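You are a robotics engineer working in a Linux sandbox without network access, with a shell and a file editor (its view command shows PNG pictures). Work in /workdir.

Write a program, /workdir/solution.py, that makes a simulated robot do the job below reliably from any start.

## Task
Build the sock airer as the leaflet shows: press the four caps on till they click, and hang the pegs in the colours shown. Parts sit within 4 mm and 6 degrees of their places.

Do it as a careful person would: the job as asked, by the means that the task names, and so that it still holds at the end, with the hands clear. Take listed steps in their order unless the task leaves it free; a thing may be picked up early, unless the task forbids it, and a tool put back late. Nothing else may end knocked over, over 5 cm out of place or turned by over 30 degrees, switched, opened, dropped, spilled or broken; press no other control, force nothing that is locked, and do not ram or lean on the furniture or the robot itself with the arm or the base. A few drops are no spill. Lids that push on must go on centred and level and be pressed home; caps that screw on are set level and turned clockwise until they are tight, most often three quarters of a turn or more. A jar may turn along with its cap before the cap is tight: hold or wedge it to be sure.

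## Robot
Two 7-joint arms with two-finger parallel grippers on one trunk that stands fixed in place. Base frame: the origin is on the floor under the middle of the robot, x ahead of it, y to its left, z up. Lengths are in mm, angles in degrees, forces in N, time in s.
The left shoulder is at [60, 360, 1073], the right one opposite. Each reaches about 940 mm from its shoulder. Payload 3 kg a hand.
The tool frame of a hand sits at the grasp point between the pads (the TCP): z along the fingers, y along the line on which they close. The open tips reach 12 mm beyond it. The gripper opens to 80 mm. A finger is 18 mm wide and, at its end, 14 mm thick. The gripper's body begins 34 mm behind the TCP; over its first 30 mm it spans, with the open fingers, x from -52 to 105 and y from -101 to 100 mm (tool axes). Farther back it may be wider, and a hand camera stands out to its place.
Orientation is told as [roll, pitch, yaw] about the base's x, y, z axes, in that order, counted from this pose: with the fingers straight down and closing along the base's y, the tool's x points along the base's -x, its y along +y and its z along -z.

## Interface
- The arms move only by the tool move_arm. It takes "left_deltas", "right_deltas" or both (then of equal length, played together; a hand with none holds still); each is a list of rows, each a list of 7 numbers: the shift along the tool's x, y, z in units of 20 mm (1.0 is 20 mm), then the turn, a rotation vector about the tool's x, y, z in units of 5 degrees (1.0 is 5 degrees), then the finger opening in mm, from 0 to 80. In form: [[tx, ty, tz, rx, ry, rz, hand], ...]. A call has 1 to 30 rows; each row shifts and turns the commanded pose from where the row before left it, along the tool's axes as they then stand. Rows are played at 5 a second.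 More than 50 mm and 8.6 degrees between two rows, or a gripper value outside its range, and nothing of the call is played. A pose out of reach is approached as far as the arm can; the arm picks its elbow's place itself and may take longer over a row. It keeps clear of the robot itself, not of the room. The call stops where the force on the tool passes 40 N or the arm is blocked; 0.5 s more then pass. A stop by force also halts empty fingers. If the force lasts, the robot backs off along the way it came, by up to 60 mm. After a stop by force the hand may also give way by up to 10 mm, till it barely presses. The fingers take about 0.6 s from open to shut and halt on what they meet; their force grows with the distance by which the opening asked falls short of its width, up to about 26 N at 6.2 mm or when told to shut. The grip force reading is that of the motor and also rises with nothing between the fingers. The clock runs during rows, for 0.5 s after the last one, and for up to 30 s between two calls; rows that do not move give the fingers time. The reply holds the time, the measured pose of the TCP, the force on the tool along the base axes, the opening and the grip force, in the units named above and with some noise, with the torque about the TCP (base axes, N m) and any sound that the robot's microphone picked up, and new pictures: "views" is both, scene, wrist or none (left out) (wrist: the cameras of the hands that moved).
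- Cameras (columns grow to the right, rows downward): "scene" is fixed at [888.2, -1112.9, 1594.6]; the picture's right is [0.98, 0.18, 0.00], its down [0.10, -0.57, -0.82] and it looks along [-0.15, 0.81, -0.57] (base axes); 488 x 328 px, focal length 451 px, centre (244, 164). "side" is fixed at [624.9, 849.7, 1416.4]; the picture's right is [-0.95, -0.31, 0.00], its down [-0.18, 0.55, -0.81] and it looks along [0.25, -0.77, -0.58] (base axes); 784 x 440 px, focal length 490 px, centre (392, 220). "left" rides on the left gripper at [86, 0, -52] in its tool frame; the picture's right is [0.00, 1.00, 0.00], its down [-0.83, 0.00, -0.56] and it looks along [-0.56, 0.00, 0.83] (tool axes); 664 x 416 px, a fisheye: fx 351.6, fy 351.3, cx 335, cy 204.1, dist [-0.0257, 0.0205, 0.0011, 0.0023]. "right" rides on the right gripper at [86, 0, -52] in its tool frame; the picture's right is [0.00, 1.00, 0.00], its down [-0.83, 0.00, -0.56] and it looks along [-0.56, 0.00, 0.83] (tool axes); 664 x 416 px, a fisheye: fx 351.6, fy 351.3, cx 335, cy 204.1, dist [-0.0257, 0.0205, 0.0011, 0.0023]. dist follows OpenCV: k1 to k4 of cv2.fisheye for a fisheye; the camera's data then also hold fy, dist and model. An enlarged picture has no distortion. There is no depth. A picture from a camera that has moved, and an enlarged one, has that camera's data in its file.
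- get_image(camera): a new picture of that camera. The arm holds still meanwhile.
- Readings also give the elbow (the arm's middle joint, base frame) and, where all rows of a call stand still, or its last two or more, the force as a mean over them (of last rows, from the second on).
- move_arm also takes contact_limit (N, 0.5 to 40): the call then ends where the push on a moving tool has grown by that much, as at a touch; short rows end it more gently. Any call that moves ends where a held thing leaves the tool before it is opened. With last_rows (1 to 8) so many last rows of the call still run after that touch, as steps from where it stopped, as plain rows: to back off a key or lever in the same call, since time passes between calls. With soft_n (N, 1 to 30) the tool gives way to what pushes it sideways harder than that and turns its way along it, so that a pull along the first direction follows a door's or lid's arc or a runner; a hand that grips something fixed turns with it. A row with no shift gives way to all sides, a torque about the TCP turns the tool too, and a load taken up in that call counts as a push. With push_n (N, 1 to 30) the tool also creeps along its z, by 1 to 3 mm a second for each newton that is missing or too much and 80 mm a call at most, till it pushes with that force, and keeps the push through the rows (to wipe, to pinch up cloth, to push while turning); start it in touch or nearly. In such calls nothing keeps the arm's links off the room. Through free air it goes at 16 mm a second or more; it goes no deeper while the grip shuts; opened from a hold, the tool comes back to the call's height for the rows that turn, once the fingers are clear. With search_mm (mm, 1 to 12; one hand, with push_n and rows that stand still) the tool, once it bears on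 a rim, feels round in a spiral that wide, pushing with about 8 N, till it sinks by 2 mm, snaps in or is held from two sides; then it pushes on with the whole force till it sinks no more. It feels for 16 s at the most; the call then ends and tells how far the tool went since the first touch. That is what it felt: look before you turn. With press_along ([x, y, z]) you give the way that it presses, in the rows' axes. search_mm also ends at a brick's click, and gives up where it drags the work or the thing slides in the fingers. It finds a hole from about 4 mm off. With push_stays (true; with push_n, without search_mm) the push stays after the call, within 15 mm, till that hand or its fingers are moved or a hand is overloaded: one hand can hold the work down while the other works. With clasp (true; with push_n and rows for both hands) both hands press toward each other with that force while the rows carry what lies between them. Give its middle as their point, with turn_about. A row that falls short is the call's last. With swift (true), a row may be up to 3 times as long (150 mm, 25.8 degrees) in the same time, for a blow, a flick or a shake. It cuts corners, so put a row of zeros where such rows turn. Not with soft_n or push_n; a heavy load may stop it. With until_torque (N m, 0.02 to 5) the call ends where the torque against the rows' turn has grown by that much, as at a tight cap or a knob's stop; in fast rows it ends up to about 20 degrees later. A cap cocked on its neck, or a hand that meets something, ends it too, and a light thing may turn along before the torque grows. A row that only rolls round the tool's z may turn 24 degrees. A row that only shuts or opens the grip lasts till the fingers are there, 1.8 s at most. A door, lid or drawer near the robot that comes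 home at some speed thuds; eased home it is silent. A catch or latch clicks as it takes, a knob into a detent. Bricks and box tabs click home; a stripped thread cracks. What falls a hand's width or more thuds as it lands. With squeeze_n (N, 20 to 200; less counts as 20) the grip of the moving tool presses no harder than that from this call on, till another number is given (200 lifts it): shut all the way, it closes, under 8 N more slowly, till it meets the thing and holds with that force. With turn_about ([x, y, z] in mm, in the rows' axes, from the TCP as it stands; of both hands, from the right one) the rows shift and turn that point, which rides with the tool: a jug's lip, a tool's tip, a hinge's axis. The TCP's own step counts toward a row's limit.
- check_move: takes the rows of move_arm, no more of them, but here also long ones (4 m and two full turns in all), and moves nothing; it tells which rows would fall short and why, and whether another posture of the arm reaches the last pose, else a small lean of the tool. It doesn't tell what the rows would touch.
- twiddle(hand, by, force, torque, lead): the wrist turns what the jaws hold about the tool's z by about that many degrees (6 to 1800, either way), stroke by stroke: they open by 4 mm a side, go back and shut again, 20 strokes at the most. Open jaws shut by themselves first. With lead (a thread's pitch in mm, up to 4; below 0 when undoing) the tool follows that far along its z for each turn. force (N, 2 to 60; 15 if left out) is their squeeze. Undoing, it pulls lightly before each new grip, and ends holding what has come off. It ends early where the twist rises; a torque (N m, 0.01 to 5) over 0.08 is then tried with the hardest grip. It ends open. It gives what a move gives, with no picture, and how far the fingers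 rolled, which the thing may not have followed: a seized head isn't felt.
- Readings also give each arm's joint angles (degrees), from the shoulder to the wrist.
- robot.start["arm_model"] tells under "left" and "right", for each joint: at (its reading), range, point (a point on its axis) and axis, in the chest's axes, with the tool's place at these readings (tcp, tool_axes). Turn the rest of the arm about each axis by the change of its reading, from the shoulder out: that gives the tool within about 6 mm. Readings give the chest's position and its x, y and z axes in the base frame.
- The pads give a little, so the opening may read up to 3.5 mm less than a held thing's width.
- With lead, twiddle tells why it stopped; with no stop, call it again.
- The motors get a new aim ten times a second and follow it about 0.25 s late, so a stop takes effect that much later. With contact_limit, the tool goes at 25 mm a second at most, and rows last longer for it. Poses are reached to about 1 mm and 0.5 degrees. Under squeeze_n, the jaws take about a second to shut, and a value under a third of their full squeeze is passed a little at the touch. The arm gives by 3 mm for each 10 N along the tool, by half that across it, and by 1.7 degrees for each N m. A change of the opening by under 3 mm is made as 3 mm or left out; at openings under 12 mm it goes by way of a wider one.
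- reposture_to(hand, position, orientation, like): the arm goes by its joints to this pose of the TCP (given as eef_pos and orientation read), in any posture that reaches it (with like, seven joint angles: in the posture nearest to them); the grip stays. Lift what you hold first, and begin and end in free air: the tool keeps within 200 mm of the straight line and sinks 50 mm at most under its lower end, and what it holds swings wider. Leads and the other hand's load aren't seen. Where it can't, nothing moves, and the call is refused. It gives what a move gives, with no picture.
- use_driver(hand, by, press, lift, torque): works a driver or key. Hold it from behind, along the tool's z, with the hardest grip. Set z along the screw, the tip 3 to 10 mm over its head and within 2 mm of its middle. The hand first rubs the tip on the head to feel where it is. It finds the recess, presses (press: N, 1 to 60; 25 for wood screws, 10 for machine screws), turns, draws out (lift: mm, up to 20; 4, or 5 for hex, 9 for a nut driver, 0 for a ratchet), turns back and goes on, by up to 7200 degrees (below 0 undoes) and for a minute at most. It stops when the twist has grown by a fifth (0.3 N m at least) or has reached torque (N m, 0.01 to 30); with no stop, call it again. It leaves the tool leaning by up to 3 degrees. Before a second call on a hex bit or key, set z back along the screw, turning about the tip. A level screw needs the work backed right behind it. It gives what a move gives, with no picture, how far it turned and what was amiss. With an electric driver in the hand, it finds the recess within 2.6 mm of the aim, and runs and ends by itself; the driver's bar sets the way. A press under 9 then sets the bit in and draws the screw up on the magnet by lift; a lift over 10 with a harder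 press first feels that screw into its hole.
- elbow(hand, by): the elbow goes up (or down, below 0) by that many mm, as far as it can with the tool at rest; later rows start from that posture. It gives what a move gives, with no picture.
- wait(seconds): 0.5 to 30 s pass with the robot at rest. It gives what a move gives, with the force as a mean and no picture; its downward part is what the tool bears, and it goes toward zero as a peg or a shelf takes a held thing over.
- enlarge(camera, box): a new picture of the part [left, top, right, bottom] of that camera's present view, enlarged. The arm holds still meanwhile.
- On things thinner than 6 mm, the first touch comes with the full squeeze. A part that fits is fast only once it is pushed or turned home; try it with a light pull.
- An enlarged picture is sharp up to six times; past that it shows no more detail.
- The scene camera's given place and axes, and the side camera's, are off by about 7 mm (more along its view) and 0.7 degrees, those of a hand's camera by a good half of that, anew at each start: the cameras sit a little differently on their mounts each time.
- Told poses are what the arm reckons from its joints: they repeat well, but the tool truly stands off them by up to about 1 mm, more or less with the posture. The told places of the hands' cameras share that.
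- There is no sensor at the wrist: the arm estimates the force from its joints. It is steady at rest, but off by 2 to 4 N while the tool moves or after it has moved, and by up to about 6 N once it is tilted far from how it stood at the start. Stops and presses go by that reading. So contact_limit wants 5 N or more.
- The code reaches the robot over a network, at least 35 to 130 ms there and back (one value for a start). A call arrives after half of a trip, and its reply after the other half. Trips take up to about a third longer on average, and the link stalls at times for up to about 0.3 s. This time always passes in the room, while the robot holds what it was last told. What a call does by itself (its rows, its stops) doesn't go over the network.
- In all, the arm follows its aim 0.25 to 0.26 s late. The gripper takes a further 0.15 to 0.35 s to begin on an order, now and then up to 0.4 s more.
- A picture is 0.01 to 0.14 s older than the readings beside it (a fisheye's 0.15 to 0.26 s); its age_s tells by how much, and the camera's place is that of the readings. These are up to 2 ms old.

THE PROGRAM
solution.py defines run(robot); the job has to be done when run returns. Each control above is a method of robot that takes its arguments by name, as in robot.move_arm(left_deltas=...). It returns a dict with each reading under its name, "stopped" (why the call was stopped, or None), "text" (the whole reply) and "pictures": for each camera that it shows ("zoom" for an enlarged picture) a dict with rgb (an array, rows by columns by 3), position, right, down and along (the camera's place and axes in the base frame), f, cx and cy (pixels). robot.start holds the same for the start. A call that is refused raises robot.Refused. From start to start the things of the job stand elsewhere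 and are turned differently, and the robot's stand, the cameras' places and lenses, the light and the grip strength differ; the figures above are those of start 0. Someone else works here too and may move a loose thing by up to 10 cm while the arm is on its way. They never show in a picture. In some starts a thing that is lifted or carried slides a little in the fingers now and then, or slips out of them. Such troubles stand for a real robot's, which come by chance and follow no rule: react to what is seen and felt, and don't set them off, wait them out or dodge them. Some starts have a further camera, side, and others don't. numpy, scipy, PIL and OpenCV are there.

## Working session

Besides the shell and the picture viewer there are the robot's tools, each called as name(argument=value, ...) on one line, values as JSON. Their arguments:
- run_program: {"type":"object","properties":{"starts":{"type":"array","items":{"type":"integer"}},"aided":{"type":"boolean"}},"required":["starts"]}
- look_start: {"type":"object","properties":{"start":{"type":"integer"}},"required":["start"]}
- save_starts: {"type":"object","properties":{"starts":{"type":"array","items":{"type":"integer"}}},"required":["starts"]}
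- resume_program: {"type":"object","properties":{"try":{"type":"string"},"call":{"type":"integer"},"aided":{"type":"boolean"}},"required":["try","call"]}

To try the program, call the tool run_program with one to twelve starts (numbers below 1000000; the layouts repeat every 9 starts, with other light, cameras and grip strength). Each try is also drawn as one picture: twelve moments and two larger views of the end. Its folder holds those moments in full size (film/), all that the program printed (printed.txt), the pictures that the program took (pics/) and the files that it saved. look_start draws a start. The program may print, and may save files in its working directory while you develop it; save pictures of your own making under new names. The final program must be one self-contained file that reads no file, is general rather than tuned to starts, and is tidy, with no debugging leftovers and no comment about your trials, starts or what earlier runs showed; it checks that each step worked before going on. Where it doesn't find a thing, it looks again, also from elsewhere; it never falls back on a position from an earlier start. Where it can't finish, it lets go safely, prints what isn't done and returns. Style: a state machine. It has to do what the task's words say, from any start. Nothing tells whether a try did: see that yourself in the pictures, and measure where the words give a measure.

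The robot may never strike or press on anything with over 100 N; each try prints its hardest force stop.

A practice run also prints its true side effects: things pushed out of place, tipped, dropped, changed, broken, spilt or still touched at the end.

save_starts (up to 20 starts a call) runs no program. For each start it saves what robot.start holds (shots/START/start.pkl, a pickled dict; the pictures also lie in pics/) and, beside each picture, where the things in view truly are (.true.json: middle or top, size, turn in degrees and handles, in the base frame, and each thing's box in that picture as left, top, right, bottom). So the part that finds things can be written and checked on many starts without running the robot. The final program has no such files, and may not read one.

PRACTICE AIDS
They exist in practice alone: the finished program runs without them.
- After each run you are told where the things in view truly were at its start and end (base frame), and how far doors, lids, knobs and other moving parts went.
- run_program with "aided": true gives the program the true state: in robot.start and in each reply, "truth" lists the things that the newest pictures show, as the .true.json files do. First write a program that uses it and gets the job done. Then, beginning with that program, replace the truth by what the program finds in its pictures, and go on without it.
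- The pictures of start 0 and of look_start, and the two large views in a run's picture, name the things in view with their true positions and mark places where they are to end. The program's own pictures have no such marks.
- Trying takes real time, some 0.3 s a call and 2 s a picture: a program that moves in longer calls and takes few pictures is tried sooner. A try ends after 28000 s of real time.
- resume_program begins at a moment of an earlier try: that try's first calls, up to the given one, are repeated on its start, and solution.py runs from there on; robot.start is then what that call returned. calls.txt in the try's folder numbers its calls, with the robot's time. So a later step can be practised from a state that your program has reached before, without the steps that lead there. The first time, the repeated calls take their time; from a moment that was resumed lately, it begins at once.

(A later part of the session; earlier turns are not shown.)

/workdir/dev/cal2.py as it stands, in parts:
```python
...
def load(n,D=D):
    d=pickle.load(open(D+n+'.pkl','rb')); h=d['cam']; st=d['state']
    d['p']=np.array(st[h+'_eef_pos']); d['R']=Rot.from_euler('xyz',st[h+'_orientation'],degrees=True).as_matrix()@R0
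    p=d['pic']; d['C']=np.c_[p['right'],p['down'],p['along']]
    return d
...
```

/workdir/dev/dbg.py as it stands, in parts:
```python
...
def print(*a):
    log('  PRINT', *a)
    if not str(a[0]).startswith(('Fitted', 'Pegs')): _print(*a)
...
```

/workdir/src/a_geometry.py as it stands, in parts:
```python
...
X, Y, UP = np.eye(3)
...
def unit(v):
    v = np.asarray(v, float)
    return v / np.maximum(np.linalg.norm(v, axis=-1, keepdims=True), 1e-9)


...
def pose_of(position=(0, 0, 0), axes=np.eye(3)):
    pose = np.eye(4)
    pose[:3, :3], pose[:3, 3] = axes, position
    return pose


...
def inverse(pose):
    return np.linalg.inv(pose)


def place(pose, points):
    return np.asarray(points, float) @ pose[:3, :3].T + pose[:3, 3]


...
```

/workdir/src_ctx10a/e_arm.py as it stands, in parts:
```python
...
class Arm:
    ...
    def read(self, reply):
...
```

```bash
cd /workdir; cat src/hh_hauling.py src/hi_fishing.py
```

```text
# --------------------------------------------------------------------------
# Sliding the base along the table
# --------------------------------------------------------------------------

HOOK_GAP = 8.0           # between the fingers and the rim that they are to draw
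SPANNER_BITE = 61.0      # how far the open fingers turn astride a bar before they bear on it
SWING_RADIUS = 80.0      # the airer is turned on a curve, which keeps its corners on the table


@dataclass
class Haul:
    """A way to slide the base: the tool in its frame, before and while it bears on it."""
    clear: np.ndarray
    bearing: np.ndarray
    opening: float = 80.0
    shuts: bool = False
    arm: Arm = None
    site: np.ndarray = None


def rim_hauls(way):
    """The open fingers draw the base by the inside of a rim."""
    side = 90 * round(heading(way) / 90)
    reach = np.abs(direction(side)[:2]) @ TRAY_HALF - 3 - HOOK_GAP - FINGER_HALF
    tools = [flat_pose(0, 0, 0, side) @ pose_of((reach, 0, TRAY_FLOOR + tip_reach(lean) + 0.5), axes)
             for lean in (0, 10, 20, 30) for axes in (hand_axes(0, lean), hand_axes(180, -lean))]
    return [Haul(tool, shifted(tool, (HOOK_GAP + 2) * direction(side))) for tool in tools]


def rail_hauls(way):
    """The hand pushes the airer sideways by the rear rail, which it holds down so that nothing tips."""
    rail = (0, -np.sign(way[1]) * SOCKET_Y, TRAY_FLOOR + LEG_SHOULDER + SLAT / 2 + 9)
    tools = [pose_of(rail, hand_axes(yaw, lean)) for yaw in (0, 180) for lean in (0, 12, -12)]
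    return [Haul(tool, tool, 44.0, shuts=True) for tool in tools]


def spanner_hauls(angle):
    """The open fingers turn the airer by a bar, as a spanner would."""
    bite, height = np.sign(angle) * SPANNER_BITE, TRAY_FLOOR + LEG_SHOULDER + 1.5 * SLAT + 3
    return [Haul(*(pose_of((x, 0, height), hand_axes(yaw + share * bite)) for share in (0.65, 1)))
            for x in ROWS.values() for yaw in (90, -90)]


def slid(start, end, share):
    """A pose on the arc from one place of the base to another."""
    change = inverse(start) @ end
    angle = heading(change[:3, 0])
    chord = change[:3, 3] * share * np.sinc(share * angle / 360) / np.sinc(angle / 360)
    return start @ pose_of(turn(UP, (share - 1) * angle / 2) @ chord, turn(UP, share * angle))


def swung(pose, angle, side):
    pivot = pose_of(side * SWING_RADIUS * Y)
    return pose @ pivot @ flat_pose(0, 0, 0, angle) @ inverse(pivot)


class Hauler:
    """Plans the base's ways; a way is a list of the places where it stops."""

    def __init__(self, scene, arms):
        self.scene, self.arms = scene, arms

    def way_home(self):
        """To the site; an airer is swung square first, and then shifted sideways."""
        base = self.scene.base.pose
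        yaw = heading(base[:3, 0])
        if not self.scene.fitted:
            return [SITE] if np.abs(base - SITE)[:2, 3].max() > 14 or abs(yaw) > 6 else []
        way = [swung(base, -yaw, np.sign(yaw))] if abs(yaw) > 8 else []
        return way + [SITE] * int(abs([base, *way][-1][1, 3] - SITE[1, 3]) > 25)

    def ways_aside(self):
        """The clear ways to other places for the airer, each with what it costs."""
        base = self.scene.base.pose
        if abs(heading(base[:3, 0])) > 8:
            return []
        shifts = [[shifted(SITE, y * Y)] for y in range(-350, 351, 70) if abs(SITE[1, 3] + y - base[1, 3]) > 45]
        swings = [way + [swung([base, *way][-1], 90 * side, side)] for way in [[]] + shifts for side in (1, -1)]
        return [(len(way) + np.dot(apart(way[-1], SITE), (1 / 300, 1 / 45)) + len(self.parts_in(way, 0)), way)
                for way in shifts + swings if self.is_clear(way)]

    def sweep(self, way, margin=12):
        stops = [self.scene.base.pose, *way]
        return [(raised(slid(start, end, share), 20), np.r_[TRAY_HALF + margin, 20])
                for start, end in zip(stops, way) for share in np.linspace(0, 1, 7)]

    def parts_in(self, way, margin=12):
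        """The loose parts that the base would run into, the long bars last."""
        sweep = Boxes(self.sweep(way, margin))
        parts = [part for part in self.scene.loose if sweep.distance(part.skin).min() < 0 and not self.scene.rides(part)]
        return sorted(parts, key=lambda part: part.kind == "bar")

    def is_clear(self, way):
        hx, hy = TRAY_HALF
        rims = spread(np.array([pose for pose, _ in self.sweep(way)]), along_loop(rounded(hx, hy, 11, 0), 20)[0])
        return Boxes(self.scene.block).distance(rims).min() > 12 and self.scene.ground[cells_of(rims)].min() > 0

    def can_go_and_return(self, way):
        stops = [self.scene.base.pose, *way]
        for start, end in [*zip(stops, way), *zip(way, stops)]:
            with self.scene.airer_at(start):
                if not self.haul(end):
                    return False
        return True

    def haul(self, site):
        """The best way to take hold for the slide to the site, or None."""
        scene, base = self.scene, self.scene.base.pose
        change = inverse(base) @ site
        way, angle = change[:3, 3], heading(change[:3, 0])
        if not all(job.done for job in scene.jobs if job.kind == "bar"):
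            hauls = rim_hauls(way) if abs(angle) < 45 or not scene.fitted else []
        elif abs(angle) > 8:
            hauls = spanner_hauls(angle)
        else:
            hauls, site = rail_hauls(way), pose_of(site[:3, 3], base[:3, :3])
        choices = []
        for arm, haul in itertools.product(self.arms, hauls):
            first, postures = rate(arm, [base @ haul.clear], haul.opening, Boxes(scene.boxes()), 60)
            last, _ = rate(arm, [site @ haul.clear], haul.opening, Boxes(scene.boxes(*scene.airer)), 60)
            mark = first[0] + last[0] - seconds_between(postures[0], arm.joints)
            for share in np.linspace(0, 1, 5):
                if mark > UNFIT / 2:
                    postures, margins = arm.kinematics.solve([slid(base, site, share) @ haul.bearing], postures, 12)
                    mark += UNFIT * (margins[0] < 0)
            choices.append((mark, replace(haul, arm=arm, site=site)))
        mark, haul = max(choices, key=lambda choice: choice[0], default=(UNFIT, None))
        return haul if mark > UNFIT / 2 else None


# --------------------------------------------------------------------------
# Fishing a part out of a tight place
# --------------------------------------------------------------------------

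PALM = pose_of(-70 * UP)
JAW_OPENINGS = (44, 80)


@dataclass
class Touches:
    """Tool poses from which the fingers would shift a part, and its poses once they have."""
    opening: float
    tools: np.ndarray
    strokes: np.ndarray      # how the hand moves meanwhile
    outcomes: np.ndarray
    costs: np.ndarray

    def only(self, which):
        return Touches(self.opening, self.tools[which], self.strokes[which], self.outcomes[which], self.costs[which])

    @property
    def worth(self):
        return np.exp(-self.costs).sum()


@dataclass
class Catch:
    """An arm, one touch on a part, and the way from it out to free air."""
    arm: Arm
    part: Part
    touch: Touches
    way_out: list

    def room_from(self, other):
        return hand_room(np.array(self.way_out), self.touch.opening, Boxes(other.boxes)).min()

    def landing(self, planner, keep_out):
        """The transfer that lays the part down: level if the pinch allows it, else as it is held."""
        part, tool, held = self.part, self.touch.tools[0], self.touch.outcomes[0]
        first = Holds([Grasp(inverse(held) @ tool, 0)], inverse(part.pose) @ held[None, None], np.zeros((1, 1)),
                      self.arm.joints[None, None], np.full((1, 1), self.touch.opening), part.shape.width)
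        lowest = min(place(held, part.shape.corners)[:, 2].min(), place(tool, finger_balls(0)[:, :3])[:, 2].min() - 4)
        as_held = shifted(held, -np.r_[place(held, part.shape.centre)[:2], lowest])
        obstacles = Boxes(planner.scene.boxes(part) + keep_out + AIRER_BULK)
        onward = planner.onward(planner.scene.job_for(part))
        transfers = (planner.by_way_of(self.arm, part, first, resting, obstacles, onward)
                     for resting in (LAID_DOWN[part.kind][0], as_held))
        return next(filter(None, transfers), None)


def poses_of(positions, axes=np.eye(3)):
    poses = np.tile(np.eye(4), (len(positions), 1, 1))
    poses[:, :3, :3], poses[:, :3, 3] = axes, positions
    return poses


def swivels(points, angles, shifts):
    """The motions that turn things about these points, and then shift them."""
    turns = Rotation.from_rotvec(np.outer(angles, UP), degrees=True).as_matrix()
    return poses_of(points + shifts, turns) @ poses_of(-points)


def fingers_at(part, pose, spots, yaws, chance):
    """Tool poses at spots on a part's axis, at any lean, with the tips below the axis; the lower, the surer."""
    deepest = place(LAID_DOWN[part.kind][0], spots)[:, 2] + 1
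    leans, sinks = chance.uniform(-28, 58, len(spots)), chance.uniform(TIP_GAP + 2, deepest)
    axes = Rotation.from_euler("ZY", np.c_[yaws, leans], degrees=True).as_matrix() @ FINGERS_DOWN
    offsets = np.outer(tip_reach(leans) - sinks, UP) - axes[:, :, 2] * (6, 6, 0)
    return poses_of(place(pose, spots) + offsets, axes), 0.3 * np.clip(7 - sinks, 0, None)


def random_pinches(part, opening, chance, count):
    """The jaws may shut askew and off centre: they gather the part up as they shut."""
    skews, asides = chance.uniform(-1, 1, (2, count)) * [[55], [opening / 2 - 12]]
    if part.kind == "cap":
        pose, spots = pose_of(part.centre - CAP_HEIGHT / 2 * UP), np.tile(part.shape.centre, (count, 1))
        in_line, skews = chance.uniform(0, 360, count), 0 * skews
    else:
        pose, spots = part.pose @ twists(part.kind, part.pose)[0], chance.choice(part.shape.core[2:-1], count)
        in_line = heading(pose[:3, part.shape.axis]) + chance.choice((0, 180), count)
    tools, costs = fingers_at(part, pose, spots, in_line, chance)
    jaws = swivels(tools[:, :3, 3], skews, 0)[:, :3, :3] @ tools[:, :3, 1:2]
    motions = swivels(place(pose, spots), skews, asides[:, None] * jaws[..., 0])
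    costs += np.abs(skews) / 25 + np.abs(asides) / 12
    return Touches(opening, motions @ tools, np.zeros((count, 3)), motions @ pose, costs)


def random_nudges(part, chance, count):
    """The shut fingers push the part at its side or at an end, and it swings as it slides."""
    shape, is_cap = part.shape, part.kind == "cap"
    at_end, from_last = chance.random((2, count)) < [[0.3 * (not is_cap)], [0.5]]
    slants = chance.uniform(-1, 1, count) * np.where(at_end, 8, 90 if is_cap else 45)
    headings = heading(part.pose[:3, shape.axis]) + 180 * from_last + 90 * ~at_end + slants
    ways = np.c_[np.cos(np.radians(headings)), np.sin(np.radians(headings)), np.zeros(count)]
    spots = shape.core[np.where(at_end, -1 * from_last, chance.integers(0, len(shape.core), count))]
    spots = np.tile(shape.centre, (count, 1)) if is_cap else spots
    yaws = headings + 90 * chance.integers(0, 4, count) + chance.uniform(-1, 1, count) * np.where(at_end, 12, 45)
    tools, costs = fingers_at(part, part.pose, spots, yaws, chance)
    lengths, run_ups, asides = chance.uniform((15, 0, -10), (70, 14, 10), (count, 3)).T
    lengths *= 1 + at_end
    tools = shifted(tools, (asides * at_end)[:, None] * np.cross(ways, UP) - (18 + run_ups[:, None]) * ways)
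    points, outcomes = place(part.pose, spots), np.tile(part.pose, (count, 1, 1))
    for step in [lengths[:, None] * ways / 6] * 6:
        levers = points - spread(outcomes, shape.centre[None])[:, 0]
        swings = np.cross(levers, step)[:, 2] / (np.sum(levers ** 2, axis=1) + (0.4 * shape.length) ** 2)
        points, outcomes = points + step, swivels(points, np.degrees(swings) * ~at_end, step) @ outcomes
    return Touches(0, tools, (lengths + run_ups)[:, None] * ways, outcomes, costs + lengths / 100)


class Angler:
    """Finds pinches on a part, and ways to them, among all that stands there but the ignored parts."""

    def __init__(self, scene, part, ignored=()):
        self.scene, self.part, self.ignored = scene, part, ignored
        others = scene.boxes(part, *ignored)
        self.others, self.obstacles = Boxes(others), Boxes(others + part.boxes)
        # The part touches what it lies on, so its bulk is taken a little less than it is.
        self.bulk = np.vstack([balls(points, min(ball_room(place(part.pose, points), 0, self.others), radius) - 2)
                               for points, radius in ((part.shape.skin, 0), (part.shape.core, 5.5))])
        self.chance = np.random.default_rng()

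    def touches(self, count):
        """The sets of touches for which there is room."""
        for opening in JAW_OPENINGS:
            pinches = random_pinches(self.part, opening, self.chance, count)
            pinches = pinches.only(self.has_room(pinches.outcomes))
            for jaws in map(finger_balls, np.linspace(opening, 10, 4)):
                pinches = pinches.only(ball_room(spread(pinches.tools, jaws[:, :3]), jaws[:, 3], self.others) > 0.5)
            yield pinches.only(hand_room(pinches.tools, opening, self.obstacles) > 0.8)

    def has_room(self, poses):
        return ball_room(spread(poses, self.bulk[:, :3]), self.bulk[:, 3], self.others) > 0.8

    def room(self, tools, touches):
        """The clearance of the hand at these poses, with the part that each touch has put in it."""
        held = spread(tools @ inverse(touches.tools) @ touches.outcomes, self.bulk[:, :3])
        return np.minimum(hand_room(tools, touches.opening, self.obstacles), ball_room(held, self.bulk[:, 3], self.others))

    def reaches(self, arm, tools, guess=None):
        """Which of these poses the arm can take, and its postures there."""
        if not len(tools):
            return np.zeros(0, bool), np.zeros((0, 7))
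        postures, margins = arm.kinematics.solve(tools, guess, 16 if guess is None else 4)
        return (margins > 0) & (arm_room(arm, postures, self.obstacles) > 0), postures

    def prospects(self, arms, count=4000):
        """Each arm with the touches that it can reach; the best first."""
        found = []
        for touches in self.touches(count):
            touches = touches.only(slice(count // 12))
            for arm in arms:
                reached, postures = self.reaches(arm, touches.tools)
                if touches.strokes.any():
                    reached &= self.reaches(arm, shifted(touches.tools, touches.strokes), postures)[0]
                if reached.any():
                    found.append((arm, touches.only(reached)))
        return sorted(found, key=lambda item: -item[1].worth)

    def promising(self, arms):
        return self.prospects(arms)

    def catch(self, arms):
        for arm, touches in self.promising(arms):
            root, way = self.wriggle(arm, touches)
            if way:
                touch = touches.only([root])
                return Catch(arm, self.part, touch, [shifted(way[0], touch.strokes[0])] + self.smoothed(way, touch))
        return None

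    def wriggle(self, arm, touches, rounds=90, brood=300):
        """Grows a tree of small steps from the touches till one gets to where the hand can rise freely."""
        chance, poses = self.chance, touches.tools
        roots, parents = np.arange(len(poses)), np.full(len(poses), -1)
        rooms, postures = self.room(poses, touches), self.reaches(arm, poses)[1]
        for _ in range(rounds):
            palms = (poses @ PALM)[:, :3, 3]
            _, cells, crowds = np.unique(np.c_[palms // 15, poses[:, :2, 1] // 0.12], axis=0,
                                         return_inverse=True, return_counts=True)
            outward = np.linalg.norm((palms - self.scene.base.centre)[:, :2], axis=1)
            odds = np.exp(outward / 25 + np.minimum(rooms, 8) / 4 - touches.costs[roots]) / crowds[cells.ravel()] ** 2
            picked = chance.choice(len(poses), brood, p=odds / odds.sum())
            turns = Rotation.from_rotvec(chance.uniform(-2.5, 2.5, (brood, 3)), degrees=True).as_matrix()
            steps = poses_of(chance.uniform(-8, 8, (brood, 3)) * chance.choice((0.4, 1), (brood, 1)), turns)
            new = poses[picked] @ PALM @ steps @ inverse(PALM)
            new_rooms = self.room(new, touches.only(roots[picked]))
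            keep = np.flatnonzero(new_rooms > np.minimum(rooms[picked], 3))
            reached, new_postures = self.reaches(arm, new[keep], postures[picked[keep]])
            keep = keep[reached]
            free = len(poses) + np.flatnonzero(new_rooms[keep] > 15)
            poses, postures = np.vstack([poses, new[keep]]), np.vstack([postures, new_postures[reached]])
            rooms = np.r_[rooms, new_rooms[keep]]
            roots, parents = np.r_[roots, roots[picked[keep]]], np.r_[parents, picked[keep]]
            for rise in range(20, 260, 20):
                free = free[self.room(raised(poses[free], rise), touches.only(roots[free])) > 15]
            if len(free):
                chain = [min(free, key=lambda k: touches.costs[roots[k]])]
                while parents[chain[0]] >= 0:
                    chain.insert(0, parents[chain[0]])
                return chain[0], list(poses[chain])
        return None, None

    def smoothed(self, way, touch):
        for _, k in itertools.product(range(8), range(1, len(way) - 1)):
            middle = between(way[k - 1], way[k + 1], 0.5)
            before, after = self.room(np.array([way[k], middle]), touch)
            way[k] = middle if after >= min(before, 6) else way[k]
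        return way


class Nudger(Angler):
    """Finds nudges that bring a part to where it can be pinched."""

    def touches(self, count):
        nudges = random_nudges(self.part, self.chance, 3 * count)
        nudges = nudges.only(self.has_room(nudges.outcomes))
        nudges = nudges.only(self.scene.ground[cells_of(spread(nudges.outcomes, self.part.shape.core))].min(1) > 5)
        nudges = nudges.only(self.room(nudges.tools, nudges) > 1.5)
        for share in np.linspace(1, 0, 10, endpoint=False):
            nudges = nudges.only(hand_room(shifted(nudges.tools, share * nudges.strokes), 0, self.others) > 1)
        yield nudges

    def room(self, tools, touches):
        return hand_room(tools, 0, self.obstacles)

    def promising(self, arms):
        """Of each arm's best nudges, those after which a hand can reach a pinch."""
        found = []
        for arm, nudges in self.prospects(arms):
            nudges = nudges.only(np.argsort(nudges.costs - np.linalg.norm(nudges.strokes, axis=1) / 50)[:30])
            anglers = (Angler(self.scene, replace(self.part, pose=pose), [self.part, *self.ignored])
                       for pose in nudges.outcomes)
            worths = np.array([sum(touches.worth for _, touches in angler.prospects(arms, 800)) for angler in anglers])
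            if worths.any():
                costs = nudges.costs - np.log(np.clip(worths, 1e-3, 4))
                found.append((arm, replace(nudges, costs=costs).only((worths > 0) & (costs < costs.min() + 1.5))))
        return sorted(found, key=lambda item: item[1].costs.min())


def way_to_free(part, hauler, tactic):
    """The airer's way to the place where this tactic works best on the part, or None."""
    scene, arms, choices = hauler.scene, hauler.arms, []
    ignored = scene.pegs_round(part)
    for cost, way in hauler.ways_aside():
        with scene.airer_at(way[-1]):
            prospects = tactic(scene, part, ignored).prospects(arms, 2000)
        if prospects:
            choices.append((cost - min(np.log(prospects[0][1].worth), 3), way))
    ways = (way for _, way in sorted(choices, key=lambda choice: choice[0]) if hauler.can_go_and_return(way))
    for way in itertools.islice(ways, 5):
        with scene.airer_at(way[-1]):
            if tactic(scene, part, ignored).catch(arms):
                return way
    return None
```

```bash
cd /workdir; cat src/g_scene.py; cat dev/dbg.py dev/mk.py dev/lg.sh dev/show.sh dev/ld.py
```

```text
# --------------------------------------------------------------------------
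# What is known about the table, and the leaflet's steps
# --------------------------------------------------------------------------

SURE, LIKELY = 0.7, 0.52     # the marks at which a part is taken at once, and at which it is taken at all
CAP_SHADING = 2.45


@dataclass(eq=False)
class Job:
    """One part to be fitted."""
    name: str
    kind: str
    colour: str
    seat: np.ndarray     # where the part belongs, in the base's frame
    on: tuple = ()       # the jobs whose parts carry this one
    part: Part = None    # the part, once it is on
    clicked: bool = False
    done: bool = False
    given_up: bool = False


def leaflet_jobs(peg_colours):
    """The leaflet's steps in order; peg_colours gives each bar's colours from left to right."""
    level = TRAY_FLOOR + LEG_SHOULDER
    legs = {(row, side): Job(f"{row} {side} leg", "leg", "white", pose_of((x, y, TRAY_FLOOR)))
            for side, y in SIDES.items() for row, x in ROWS.items()}
    rails = {side: Job(f"{side} rail", "rail", "grey", pose_of((0, y, level + SLAT / 2)),
                       (legs["far", side], legs["near", side])) for side, y in SIDES.items()}
    bars = {row: Job(f"{row} bar", "bar", "wood", flat_pose(x, 0, level + 1.5 * SLAT, 90),
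                     (rails["left"], rails["right"])) for row, x in ROWS.items()}
    caps = [Job(f"{row} {side} cap", "cap", "teal", pose_of((x, SIDES[side], level + 2 * SLAT)), (bars[row],))
            for row, x in ROWS.items() for side in ("left", "right")]
    pegs = [Job(f"{colour} peg {k + 1} of the {row} bar", "peg", colour,
                pose_of((x, y, level + 2 * SLAT - PEG_NECK)), (bars[row],))
            for row, x in ROWS.items() for k, (y, colour) in enumerate(zip(PEG_HOLES, peg_colours[row]))]
    return [*legs.values(), *rails.values(), *bars.values(), *caps, *pegs]


class Scene:
    def __init__(self):
        self.base = None
        self.loose, self.jobs = [], []
        self.block, self.backdrop = [], []
        self.clue = None                      # where a missing part seems to be
        self.ground = np.zeros(MAP_SIZE)      # how far each cell is from the table's edge or the leaflet

    @property
    def next_job(self):
        return next((job for job in self.jobs if not (job.done or job.given_up)), None)

    @property
    def fitted(self):
        return [job.part for job in self.jobs if job.part]

    @property
    def airer(self):
        return [self.base] + self.fitted if self.base else []

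    def boxes(self, *without):
        """All that stands on the table."""
        parts = [part for part in self.airer + self.loose if part not in without]
        return self.block + self.backdrop + [item for part in parts for item in part.boxes]

    def parts_for(self, job):
        return [part for part in self.loose if part.is_like(job)]

    def job_for(self, part):
        return next(job for job in self.jobs if part.is_like(job) and not job.part)

    def pegs_round(self, part):
        """The pegs that may be in the hand's way to a fallen part: those on the bars, or those in the block."""
        if self.rides(part):
            return [peg for peg in self.fitted if peg.kind == "peg"]
        return [peg for peg in self.loose if peg.in_block and peg is not part]

    def unhang(self, peg):
        """Counts a hung peg among the fallen parts, so that it is laid aside."""
        job = next(job for job in self.jobs if job.part is peg)
        job.part, job.done, peg.askew = None, False, True
        self.loose.append(peg)

    def move_base(self, pose):
        change = pose @ inverse(self.base.pose)
        for part in self.airer + list(filter(self.rides, self.loose)):
            part.pose = change @ part.pose

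    @contextmanager
    def airer_at(self, site):
        """Supposes for a moment that the airer stands there."""
        before = [(part, part.pose) for part in self.airer + self.loose]
        self.move_base(site)
        try:
            yield
        finally:
            for part, pose in before:
                part.pose = pose

    def goal(self, job):
        """Where the job's part has to go, as its supports stand."""
        pose = self.base.pose @ job.seat
        if not job.on or not all(support.part for support in job.on):
            return pose
        if len(job.on) == 1:
            bar = job.on[0].part.pose
            level = flat_pose(*bar[:2, 3], self.goal(job.on[0])[2, 3], heading(bar[:3, 0]))
            return level @ inverse(job.on[0].seat) @ job.seat
        pins = np.array([self.pin(job, support.part) for support in job.on])
        return flat_pose(*pins.mean(0)[:2], pose[2, 3], heading(pins[0] - pins[1]))

    def pin(self, job, part):
        """Where the pin for a slat stands on this leg, or in this rail."""
        if part.kind == "leg":
            return place(part.pose, (LEG_LENGTH - 15) * UP)
        holes = place(part.pose, grid((SOCKET_X, -SOCKET_X), (0,), (SLAT / 2,)))
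        return min(holes, key=lambda hole: np.linalg.norm(hole - place(self.base.pose, job.seat[:3, 3])))

    def find_base(self, views):
        table = TableMap(views, [item for part in self.fitted for item in part.boxes])
        found = table.find("base", "teal", 0, np.eye(4))
        if self.base:
            again = Part("base", "teal", self.base.pose)
            found.append((again, table.examine(again)))
        base, mark = max(found, key=lambda item: item[1], default=(None, 0))
        if mark < 0.4:
            raise Trouble("the base is not to be seen")
        yaw, before = heading(base.pose[:3, 0]), heading(self.base.pose[:3, 0]) if self.fitted else 0
        base.pose = flat_pose(*base.pose[:3, 3], before + wrapped(yaw - before, 180))
        self.base = self.base or base
        self.move_base(base.pose)

    def take_stock(self, views):
        """Finds the base and the loose parts anew; gives the kinds of those that are missing."""
        self.find_base(views)
        table = TableMap(views, [item for part in self.airer for item in part.boxes])
        known, self.loose, self.clue = self.loose, [], None
        found = [item for (kind, colour), count in self.missing().items()
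                 for item in table.find(kind, colour, count, RESTING[kind][0])]
        for part, mark in sorted(found, key=lambda item: -item[1]):
            if mark > SURE and self.missing()[part.kind, part.colour] and self.has_room_for(part):
                self.loose.append(part)
        self.locate_block()
        self.backdrop = []
        self.ground, self.backdrop = TableMap(views, widened(self.boxes(), 3)).ground()
        self.loose = [part for part in self.loose if self.is_on_table(part)]
        for kind, colour in sorted(self.missing().elements(), key=lambda item: item[0] == "cap"):
            found += [item for resting in RESTING[kind][1:] for item in table.find(kind, colour, 0, resting)]
            self.seek(table, Part(kind, colour, np.eye(4), askew=True), [part for part, mark in found if mark > 0.45], known)
        self.locate_block()
        return list(self.missing().elements())

    def missing(self):
        wanted = Counter((job.kind, job.colour) for job in self.jobs if not (job.part or job.given_up))
        return wanted - Counter((part.kind, part.colour) for part in self.loose)

    def is_on_table(self, part):
        return self.ground[cells_of(part.centre)] > 0

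    def has_room_for(self, part):
        return all(overlap(part, other) < (0.3 if part.askew or other.askew else 0.05) for other in self.loose + self.airer)

    def is_in_tray(self, part):
        return np.all(np.abs(place(inverse(self.base.pose), part.core)[:, :2]) < TRAY_HALF, axis=1).any()

    def rides(self, part):
        return part.askew and self.is_in_tray(part)

    def could_rest(self, part):
        if part.askew:
            plausible = part.off_level > 5 or self.is_in_tray(part)
        else:
            plausible = part.in_block or Boxes(self.block).distance(part.centre) > 0
        return plausible and self.has_room_for(part) and self.is_on_table(part)

    def seek(self, table, wanted, doubtful, known):
        """Looks for a part that is not plainly in view: it may have fallen on something, or be hidden."""
        alike = [item for part in self.loose + self.airer for item in part.boxes
                 if part.colour == wanted.colour or {part.colour, wanted.colour} == {"white", "grey"}]
        points = table.cloud(wanted.colour, self.backdrop + widened(alike, 3))
        known = [part for part in known if part.is_like(wanted) and self.has_room_for(part) and not table.is_gone(part)]
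        guesses = [replace(part) for part in doubtful + known if part.is_like(wanted)
                   and all(overlap(part, other) < 0.6 for other in self.loose)]
        poses = table.free_guesses(wanted.kind, points) + [part.pose for part in guesses if not part.askew]
        guesses += [replace(wanted, pose=pose) for pose in poses]
        marked = [(part, table.examine_in_space(part, FREE if part.askew else FLAT) - 0.05 * part.askew)
                  for part in guesses]
        marked += self.in_tray(table, wanted, [part for part, mark in marked if mark > 0.3])
        marked = [(part, mark) for part, mark in marked if self.could_rest(part)]
        part, _ = max(marked + [(part, LIKELY) for part in known + [None]], key=lambda item: item[1])
        if part:
            self.loose.append(part)
        if part and part.askew:
            self.clue = part.centre
        elif not part and len(points) >= 5:
            self.clue = np.median(points, axis=0)

    def in_tray(self, table, wanted, guesses):
        """Marked poses of a part on the tray's floor. A cap has the tray's colour, and shows only by its shading."""
        floor = TABLE + TRAY_FLOOR
        if wanted.kind == "cap":
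            rims, sockets = self.base.boxes[1:5], self.base.boxes[5:]
            spot, shading = table.shadiest_spot(self.base, widened(rims + self.boxes(self.base), 2) + widened(sockets, 8))
            return [(replace(wanted, pose=pose_of((*spot[:2], floor))), LIKELY + (shading - CAP_SHADING) / 10)]
        parts = [replace(wanted, pose=flat_pose(*part.centre[:2], floor, heading(-part.pose[:3, part.shape.axis]))
                         @ LAID_DOWN[part.kind][0]) for part in guesses if self.rides(part) and part.centre[2] < floor + 30]
        return [(part, table.examine_in_space(part, FLAT)) for part in parts]

    def forget(self, part):
        self.loose = [other for other in self.loose if other is not part]

    def locate_block(self):
        pegs = [part for part in self.loose if part.in_block]
        feet = np.array([peg.pose[:3, 3] for peg in pegs])
        if pegs and Boxes(self.block).distance(feet).max() > 0:
            self.block = block_round(pegs)

# ---- development logging
import pickle, time, sys, base64
np.set_printoptions(precision=1, suppress=True, linewidth=200)
LOG = open('log.txt', 'w')
_print = print
def log(*a):
    _print(*a, file=LOG, flush=True)
def print(*a):
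    log('  PRINT', *a)
    if not str(a[0]).startswith(('Fitted', 'Pegs')): _print(*a)
class Spy:
    def __init__(s, robot): s.r = robot; s.n = 0; s.t = 0; s.Refused = robot.Refused; s.start = robot.start; s.truth = []; s.state = ''; s.best = s.troubles = 0; s.told = set()
    def __getattr__(s, name):
        f = getattr(s.r, name)
        def call(**k):
            s.n += 1
            r = f(**k); s.t = r.get('time', s.t)
            if r.get('truth') and r.get('pictures'):
                s.truth = r['truth']
                with open('truth.pkl', 'ab') as out: pickle.dump((s.n, s.t, s.truth), out)
                B = getattr(s, 'B', None) if 'B' in s.__dict__ else None
                if B and B.scene.jobs and B.scene.base and s.state != 'look_round':
                    for t in s.truth:
                        P = [p for p in B.scene.airer + B.scene.loose if p.kind in t['name'].split()[-1] and (p.kind != 'peg' or p.colour in t['name'])]
                        if P:
                            p = min(P, key=lambda p: np.linalg.norm(p.centre - t['centre'])); key = tuple(np.round(np.array(t['centre']) / 8))
                            if np.linalg.norm(p.centre - t['centre']) > (2.5 if any(a.load is p for a in B.arms) else 7) and key not in s.told:
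                                s.told.add(key); log('   !! #%d' % s.n, t['name'], 'is at', t['centre'], 'model', p.centre, 'HELD' if any(a.load is p for a in B.arms) else '')
            if name == 'move_arm':
                h = 'left' if 'left_deltas' in k else 'right'
                extra = [l for l in r['text'].split('\n') if not l.startswith(('left_', 'right_', 'time', 'chest', 'left j', 'right j', 'stops so', 'truth'))]
                o = k.get('contact_limit', '')
                if o or r['stopped'] or r.get('heard') or r[h + '_grip_width'] < 1 or np.abs(np.array(k[h + '_deltas'])).max() == 0:
                    log('   #%d t=%.0f' % (s.n, s.t), h[0], o, r[h + '_eef_pos'], 'F', r[h + '_ft_force'], 'w', r[h + '_grip_width'], 'STOP' if 'as much as was asked' in str(r['stopped']) else 'STOPPED ' + r['stopped'][:150] if r['stopped'] else '', 'HEARD ' + r['heard'] if r.get('heard') else '')
            return r
        return call
_fit = fit_shape
def shape_name(shape):
    return next((k for k, v in SHAPES.items() if v is shape), 'peg_above' if shape is PEG_ABOVE_BLOCK else 'other')
def pack(v):
    d = dict(v.__dict__); d['rgb'] = cv2.imencode('.png', v.rgb.astype(np.uint8))[1]; return d
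def fit_shape(sights, colour, pose, slack, reach=5.0, frame=np.eye(3), pivot=None, blockers=()):
    f = _fit(sights, colour, pose, slack, reach, frame, pivot, blockers)
    SPY.best = max(SPY.best, f.support) if SPY.state == 'align' and frame[0, 0] != 1 else 0
    if SPY.state not in ('take_stock', 'look_round') and colour:
        v, shape = sights[0]; c = shape.centre if pivot is None else place(inverse(pose), pivot); kind = shape_name(shape)
        at = place(f.pose, shape.centre if kind != 'peg_above' else SHAPES['peg'].centre)
        T = [t for t in SPY.truth if kind[:3] in t['name'].split()[-1]]
        e = min((at - t['centre'] for t in T), key=np.linalg.norm, default=None)
        if not hasattr(v, 'number'):
            v.number = SPY.n; pickle.dump(pack(v), open('v%04d.pkl' % SPY.n, 'wb'))
        with open('fits.pkl', 'ab') as out:
            pickle.dump(dict(n=v.number, state=SPY.state, kind=kind, colour=colour, pose=pose, slack=slack, reach=reach, frame=frame, pivot=pivot, blockers=list(blockers), fit=(f.pose, f.support, f.seen)), out)
        if not (SPY.state == 'align' and frame[0, 0] != 1): log('   fit #%d %s %.2f/%d e%.1f' % (v.number, kind, f.support, f.seen, f.firm[0]), 'moved', place(f.pose, c) - place(pose, c), Rotation.from_matrix(f.pose[:3, :3] @ pose[:3, :3].T).as_rotvec(degrees=True), '' if e is None or np.linalg.norm(e) > 30 else 'err %s' % e)
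    return f
_find_load = Arm.find_load
def find_load(a, view, blockers):
    h = a.hold; n = SPY.fits = 0; t = time.process_time()
    _find_load(a, view, blockers)
    d = a.hold @ inverse(h); at = a.load.centre
    T = [t for t in SPY.truth if a.load.kind[:3] in t['name'].split()[-1]]
    e = min((at - t['centre'] for t in T), key=np.linalg.norm, default=None)
    log('   load #%d %s best %.2f' % (SPY.n, a.load.kind, SPY.best), 'slid', d[:3, 3], Rotation.from_matrix(d[:3, :3]).as_rotvec(degrees=True), '' if e is None or np.linalg.norm(e) > 30 else 'err %s' % e, 'cpu %.1f' % (time.process_time() - t))
    SPY.best = 0
Arm.find_load = find_load
def dump_state(B):
    keep = B.robot, B.views; B.robot = None; B.views = []
    for a in B.arms: a.robot = None
    def plain(o, memo):
        if id(o) in memo: return memo[id(o)]
        if isinstance(o, State): return {'__s': o.name}
        if isinstance(o, (list, tuple)): return type(o)(plain(x, memo) for x in o)
        if type(o).__name__ in ('Builder', 'Arm', 'Kinematics', 'Scene', 'Part', 'Job', 'Transfer', 'Planner', 'Grasp', 'Haul', 'Hauler', 'Catch', 'Touches'):
            d = memo[id(o)] = {'__c': type(o).__name__}
            for k, v in o.__dict__.items(): d[k] = plain(v, memo)
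            return d
        return o
    pickle.dump(plain(B, {}), open('s%04d.pkl' % SPY.n, 'wb'))
    B.robot, B.views = keep
    for a in B.arms: a.robot = B.robot
def load_state(data):
    def build(o, memo):
        if id(o) in memo: return memo[id(o)]
        if isinstance(o, (list, tuple)): return type(o)(build(x, memo) for x in o)
        if isinstance(o, dict) and '__s' in o: return State[o['__s']]
        if isinstance(o, dict) and '__c' in o:
            x = memo[id(o)] = object.__new__(globals()[o['__c']])
            for k, v in o.items():
                if k != '__c': x.__dict__[k] = build(v, memo)
            return x
        return o
    return build(data, {})
class Halt(BaseException): pass
def traced(name):
    f = getattr(Builder, name)
    def g(B):
        SPY.state = name; SPY.B = B; t = time.process_time()
        if name in ('choose', 'recover', 'align', 'reach', 'retrieve'): dump_state(B)
        if name == 'choose' and sum(j.done for j in B.scene.jobs) >= STOP_AFTER: raise Halt
        if name == 'take_stock': pickle.dump([pack(v) for v in B.views], open('round%04d.pkl' % SPY.n, 'wb')); dump_state(B)
        log('%s #%d t=%.0f' % (name.upper(), SPY.n, SPY.t))
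        try: r = f(B)
        except Trouble as e:
            log('  TROUBLE', e)
            SPY.troubles += 1
            if SPY.troubles >= STOP_SETBACKS: print('halt', name, e); raise Halt
            _print('#%d' % SPY.n, end=' ')
            raise
        if name == 'take_stock': log('  STOCK', dict(Counter(p.kind for p in B.scene.loose)), 'base', B.scene.base.pose[:2, 3], round(heading(B.scene.base.pose[:3, 0])), 'cpu %.0f' % (time.process_time() - t))
        if r.name == 'MOVE_BASE': log('  HAUL', B.haul.arm.name, B.scene.base.pose[:2, 3], round(heading(B.scene.base.pose[:3, 0])), '->', B.haul.site[:2, 3], round(heading(B.haul.site[:3, 0])), 'cpu %.0f' % (time.process_time() - t))
        if r.name in ('FISH', 'NUDGE'): C = B.catch; log('  WAY', C.arm.name, len(C.way_out), C.way_out[1][:3, 3], 'stroke', C.touch.strokes[0], 'out', C.way_out[-1][:3, 3], 'cost %.1f' % C.touch.costs[0], 'outcome', place(C.touch.outcomes[0], C.part.shape.centre), np.round(100 * C.touch.outcomes[0][:3, C.part.shape.axis]), 'cpu %.0f' % (time.process_time() - t))
        if name in ('choose', 'retrieve', 'bring_home', 'make_room') and B.transfer and r.name in ('REACH', 'SIGHT_SEAT', 'FISH'):
            T = B.transfer; e = (B.scene.goal(T.job) if T.job else T.spot) @ T.last_twist @ T.grasp.pose
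            d = lambda p: '(%d,%d) y%d l%d' % (*p[:2, 3], heading(-p[:3, 0]), np.degrees(np.arcsin(p[2, 0])))
            log('  PLAN %s %s %s -> %s %s m%d o%d/%d cpu %.0fs' % (T.arm.name, T.part.kind, d(T.pick), T.job.name if T.job else 'SPOT', d(e), T.mark, T.first_opening, T.last_opening, time.process_time() - t))
        return r
    setattr(Builder, name, g)
for _s in State:
    if _s is not State.DONE: traced(_s.name.lower())
STOP_AFTER, STOP_SETBACKS, RESUME = 99, 99, None
def FIXUP(B):
    B.scene.__dict__.setdefault("clue", None); B.transfer = None; B.detours = 0
    for a in B.arms: a.__dict__.setdefault('span', 0); a.__dict__.setdefault('popped', False)
    B.hauler = Hauler(B.scene, B.arms); B.__dict__.setdefault('stray', None); B.catch = None
    for j in B.scene.jobs: j.__dict__.setdefault('clicked', j.done)
    B.scene.block = [(p, h - (7, 7, 0) if h[:2].min() > 50 else h) for p, h in B.scene.block]

def run(robot):
    global SPY
    SPY = Spy(robot)
    try:
        if RESUME:
            B = load_state(pickle.loads(base64.b64decode(RESUME[1]))); B.robot = SPY; SPY.n = RESUME[0]
            for a in B.arms: a.robot = SPY
            B.setbacks = 0
            FIXUP(B)
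            B.run(State[RESUME[2]])
        else:
            Builder(SPY).run()
    except Halt:
        print('halted at', SPY.n)
    except Exception:
        import traceback; log(traceback.format_exc()); _print('CRASH', traceback.format_exc()[-250:])
    import resource
    log('END t=%.0f calls %d cpu %.0f rss %d' % (SPY.t, SPY.n, time.process_time(), resource.getrusage(resource.RUSAGE_SELF).ru_maxrss / 1024))

# ---- drop injection
DROPS = None     # kind -> chance per carry
SKIP = ()        # kinds that are left where they fall
import zlib
_travel = Builder.travel
def travel(B, arm, target, opening=None):
    if DROPS and arm.load and SPY.state in ('align', 'lay_down') and apart(arm.pose, target)[0] > 60:
        if 'rng' not in SPY.__dict__: SPY.rng = np.random.default_rng(zlib.crc32(np.array(SPY.start['left_eef_pos']).tobytes()) + SEED); SPY.dropped = Counter()
        job = B.transfer.job
        if job and not SPY.dropped[job.name] and SPY.rng.random() < DROPS.get(arm.load.kind, 0):
            SPY.dropped[job.name] += 1
            for o in B.arms:
                if o is not arm: B.park(o)
            poses = [arm.pose] + paced([arm.pose] + B.planner.route(arm, target), ROW_SHIFT)
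            k = int(len(poses) * SPY.rng.uniform(*DROP_SPAN)); rows = []
            for i, (a, b) in enumerate(zip(poses, poses[1:])):
                c = inverse(a) @ b
                rows.append([*c[:3, 3] / 20, *Rotation.from_matrix(c[:3, :3]).as_rotvec(degrees=True) / 5, 0 if i < k - 1 else arm.span + 14])
            rows = (rows + [[0] * 6 + [arm.span + 14]] * 3)[:k + 3]
            log('  DROP', job.name, 'row', k, 'of', len(poses), poses[min(k, len(poses) - 1)][:3, 3]); _print('drop', job.name, end='; ')
            load = arm.load; arm.load = None; arm.play(rows); arm.grip(0); arm.load = load; SPY.lost = job
            SPY.troubles -= 1
            arm.check_load()
    return _travel(B, arm, target, opening)
Builder.travel = travel
SEED, DROP_SPAN = 0, (0.1, 1.0)
_take_stock = Builder.take_stock
def take_stock(B):
    r = _take_stock(B)
    for p in B.scene.loose:
        if p.askew or p.kind in ('cap', 'peg') and not p.upright: log('  FALLEN', p.kind, p.colour, p.centre, 'axis', np.round(100 * p.pose[:3, p.shape.axis]), 'askew' * p.askew)
    job = SPY.__dict__.get('lost')
    if job and job.kind in SKIP:
        if B.searches < 2 and r is not State.CHOOSE or B.searches == 0 and len(B.views) == 4:
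            B.searches = 1
            if len(B.views) == 4: return State.LOOK_CLOSER
        B.scene.jobs.remove(job); SPY.lost = None; B.stale, B.searches, B.setbacks = False, 0, 0
        B.scene.loose = [p for p in B.scene.loose if p.upright and not p.askew]
        return State.CHOOSE
    return r
Builder.take_stock = take_stock
"""mk.py STOP_AFTER STOP_SETBACKS [run call STATE]"""
import sys,ld,base64,glob
s=ld.source()+'\n\n'+open('/workdir/dev/dbg.py').read()
s+='\nSTOP_AFTER, STOP_SETBACKS = %s, %s\n'%tuple(sys.argv[1:3])
if len(sys.argv)>3:
    f=glob.glob('/workdir/runs/%s/s%04d.pkl'%(sys.argv[3].replace('_','_start'),int(sys.argv[4])))[0]
    s+='RESUME = (%s, %r, %r)\n'%(sys.argv[4],base64.b64encode(open(f,'rb').read()),sys.argv[5])
import os
s+=os.environ.get('X','')+'\n'
open('/workdir/solution.py','w').write(s)
#!/bin/bash
# lg.sh run_start [width] : compact log
f=$(ls -d /workdir/runs/${1/_/_start}* | head -1)/log.txt
sed -e "s/  */ /g; s/\[ /[/g" $f | grep -v -E "^(REACH|GRASP|LAY_DOWN|RELEASE|VERIFY|INSERT|CHOOSE)| PRINT Fitted" | cut -c1-${2:-200}
show () 
{ 
    ./lg.sh $1 140 | awk -v a="$2" -v b="$3" '{ if (match($0,/#[0-9]+/)) n=substr($0,RSTART+1,RLENGTH-1)+0; if (n>=a && n<=b) print }' | grep -v -E "^(ALIGN|SIGHT)"
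}
import glob,sys
def source(upto='zzz'):
    return ''.join(open(f).read() for f in sorted(glob.glob('/workdir/src/*.py')) if f.split('/')[-1]<upto)
if __name__=='__main__':
    s=source()
    for extra in sys.argv[1:]: s+='\n\n'+open(extra).read()
    open('/workdir/solution.py','w').write(s)
```

```bash
cd /workdir/dev; export OMP_NUM_THREADS=1; cp -r ../src ../src_ctx11a; cat > t38.py <<'E'
exec(open('/workdir/dev/ov.py').read().split("if __name__")[0])
C=[c for c in pickle.load(open('inhand.pkl','rb')) if c[1]['kind']=='peg']
from collections import Counter
cnt=Counter(); last={}
for r,f,t in C:
    first=f['n']-last.get(r,-99)>12; last[r]=f['n']
    if not first: continue
    tool=pose_of(f['pivot'],f['frame']); h=inverse(tool)@f['pose']
    eye=np.array([86,0,-52.]); head=place(h,76*UP); tip=h[:3,3]
    off=np.cross(unit(head-eye),unit(tip-eye))[1]*np.linalg.norm(head-eye)
    cnt[(int(round(np.degrees(np.arctan2(-h[0,2],-h[2,2]))/5)*5),int(round(off)))]+=1
print(sorted(cnt.items()))
E
python3 t38.py; cat ../src/a_geometry.py | sed -n 1,153p | grep -E "^def |^[A-Z_]+ ?(,|=)|^class |^import|^from"; cat ed.py
```

```text
[((-60, -4), 5), ((-30, 20), 5), ((-30, 21), 7), ((-20, 27), 16), ((-20, 28), 16), ((-10, 34), 43), ((-10, 35), 14), ((0, 41), 29), ((0, 42), 1), ((10, 47), 4), ((20, 52), 5), ((20, 53), 2), ((50, 68), 2)]
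import itertools
from collections import Counter
from contextlib import contextmanager
from dataclasses import dataclass, field, replace
from enum import Enum, auto
import cv2
import numpy as np
from scipy.spatial.transform import Rotation
X, Y, UP = np.eye(3)
FINGERS_DOWN = np.diag([-1.0, 1.0, -1.0])
class Trouble(Exception):
def unit(v):
def turn(axis, degrees):
def pose_of(position=(0, 0, 0), axes=np.eye(3)):
def flat_pose(x, y, z, yaw):
def shifted(pose, by):
def raised(pose, by):
def inverse(pose):
def place(pose, points):
def heading(vector):
def direction(degrees):
def wrapped(degrees, period=360.0):
def angle_between(a, b):
def apart(a, b):
def aligning(a, b):
def hand_axes(yaw, lean=0.0):
def grid(*ranges):
class Boxes:
def box(xs, ys, zs):
def widened(items, by):
def placed_boxes(pose, items):
def sub(f,a,b,n=1):
    s=open('/workdir/src/'+f).read(); assert s.count(a)>=1,(f,a); assert n!=1 or s.count(a)==1,(f,a,s.count(a)); open('/workdir/src/'+f,'w').write(s.replace(a,b))
def span(f,start,end,b):
    """replace from start up to (not including) end"""
    s=open('/workdir/src/'+f).read(); assert s.count(start)==1,(f,start,s.count(start)); i=s.index(start); j=s.index(end,i+1) if end else len(s); open('/workdir/src/'+f,'w').write(s[:i]+b+s[j:])
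```

```bash
cd /workdir/dev; cat t30.py; cat ov.py | head -40; cat st.py
```

```text
import glob,re,sys
from collections import Counter,defaultdict
C=defaultdict(Counter)
for f in sorted(sum([glob.glob('/workdir/runs/%s_*/log.txt'%r) for r in sys.argv[1:]],[])):
    kind=None; cur=None
    for l in open(f):
        if l.startswith('  PLAN'): kind=l.split()[2]
        if l[0]!=' ':
            if cur is not None:
                C[kind][cur+'>'+l.split()[0]]+=1
                if cur!='.' and kind=='peg': print(f.split('/')[3],n,cur,l.split()[0])
            cur='' if l.startswith('INSERT') else None; n=l.split()[1] if len(l.split())>1 else ''
        elif cur is not None and re.match(r'   #\d+ t=\d+ [lr] \d',l): cur+='S' if 'STOP' in l else '.'
for k in C: print(k,dict(C[k]))
"""ov.py run cols width n... : overlays of the fits in these pictures"""
exec(open('/workdir/dev/vt.py').read())
import glob
def unpack(d):
    v=object.__new__(View); v.__dict__.update(d); v.rgb=cv2.imdecode(d['rgb'],1).astype(np.float32); return v
def rundir(r): return sorted(glob.glob('/workdir/runs/%s*'%r.replace('_','_start')))[0]
def fits(r):
    out=[]
    with open(rundir(r)+'/fits.pkl','rb') as f:
        while True:
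            try: out.append(pickle.load(f))
            except EOFError: return out
def view(r,n): return unpack(pickle.load(open(rundir(r)+'/v%04d.pkl'%n,'rb')))
def truths(r):
    out={}
    with open(rundir(r)+'/truth.pkl','rb') as f:
        while True:
            try: n,t,T=pickle.load(f); out[n]=T
            except EOFError: return out
def shape_of(f): return SHAPES.get(f['kind'],PEG_ABOVE_BLOCK)
def again(r,f,v=None): return fit_shape([(v or view(r,f['n']),shape_of(f))],f['colour'],f['pose'],f['slack'],f['reach'],f['frame'],f['pivot'],f['blockers'])
def overlay(r,n,k=2):
    v=view(r,n); im=None; best={}
    for f in fits(r):
        if f['n']==n and f['fit'][1]>=best.get(f['kind'],{'fit':(0,-1)})['fit'][1]: best[f['kind']]=f
    for f in best.values(): im=draw(v,shape_of(f),f['fit'][0],im,f['blockers'],k=k)
    im=im[::-1,::-1].copy(); cv2.putText(im,'%d %s '%(n,f['state'])+' '.join('%s %.2f'%(a,f['fit'][1]) for a,f in best.items()),(10,40),0,1.3,(0,255,0),2)
    return im
if __name__=='__main__':
    sheet([overlay(sys.argv[1],int(n)) for n in sys.argv[4:]],int(sys.argv[2]),int(sys.argv[3]))
"""offline access to dumped states"""
exec(open('/workdir/dev/ov.py').read().split("if __name__")[0])
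import time
_s=open('/workdir/dev/dbg.py').read(); exec(_s[_s.index('def load_state'):_s.index('class Halt')])
exec(_s[_s.index('def FIXUP'):_s.index('def run(robot)')])
def state(r,n):
    B=load_state(pickle.load(open(rundir(r)+'/s%04d.pkl'%n,'rb'))); FIXUP(B); return B
def dsc(p): return '(%d,%d,%d) y%d l%d'%(*p[:3,3],heading(-p[:3,0]),np.degrees(np.arcsin(p[2,0])))
def plan(B,T):
    if not T: return None
    e=(B.scene.goal(T.job) if T.job else T.spot)@T.last_twist@T.grasp.pose
    return '%s %s %s -> %s %s m%d o%d/%d'%(T.arm.name,T.part.kind,dsc(T.pick),T.job.name if T.job else 'SPOT',dsc(e),T.mark,T.first_opening,T.last_opening)
```

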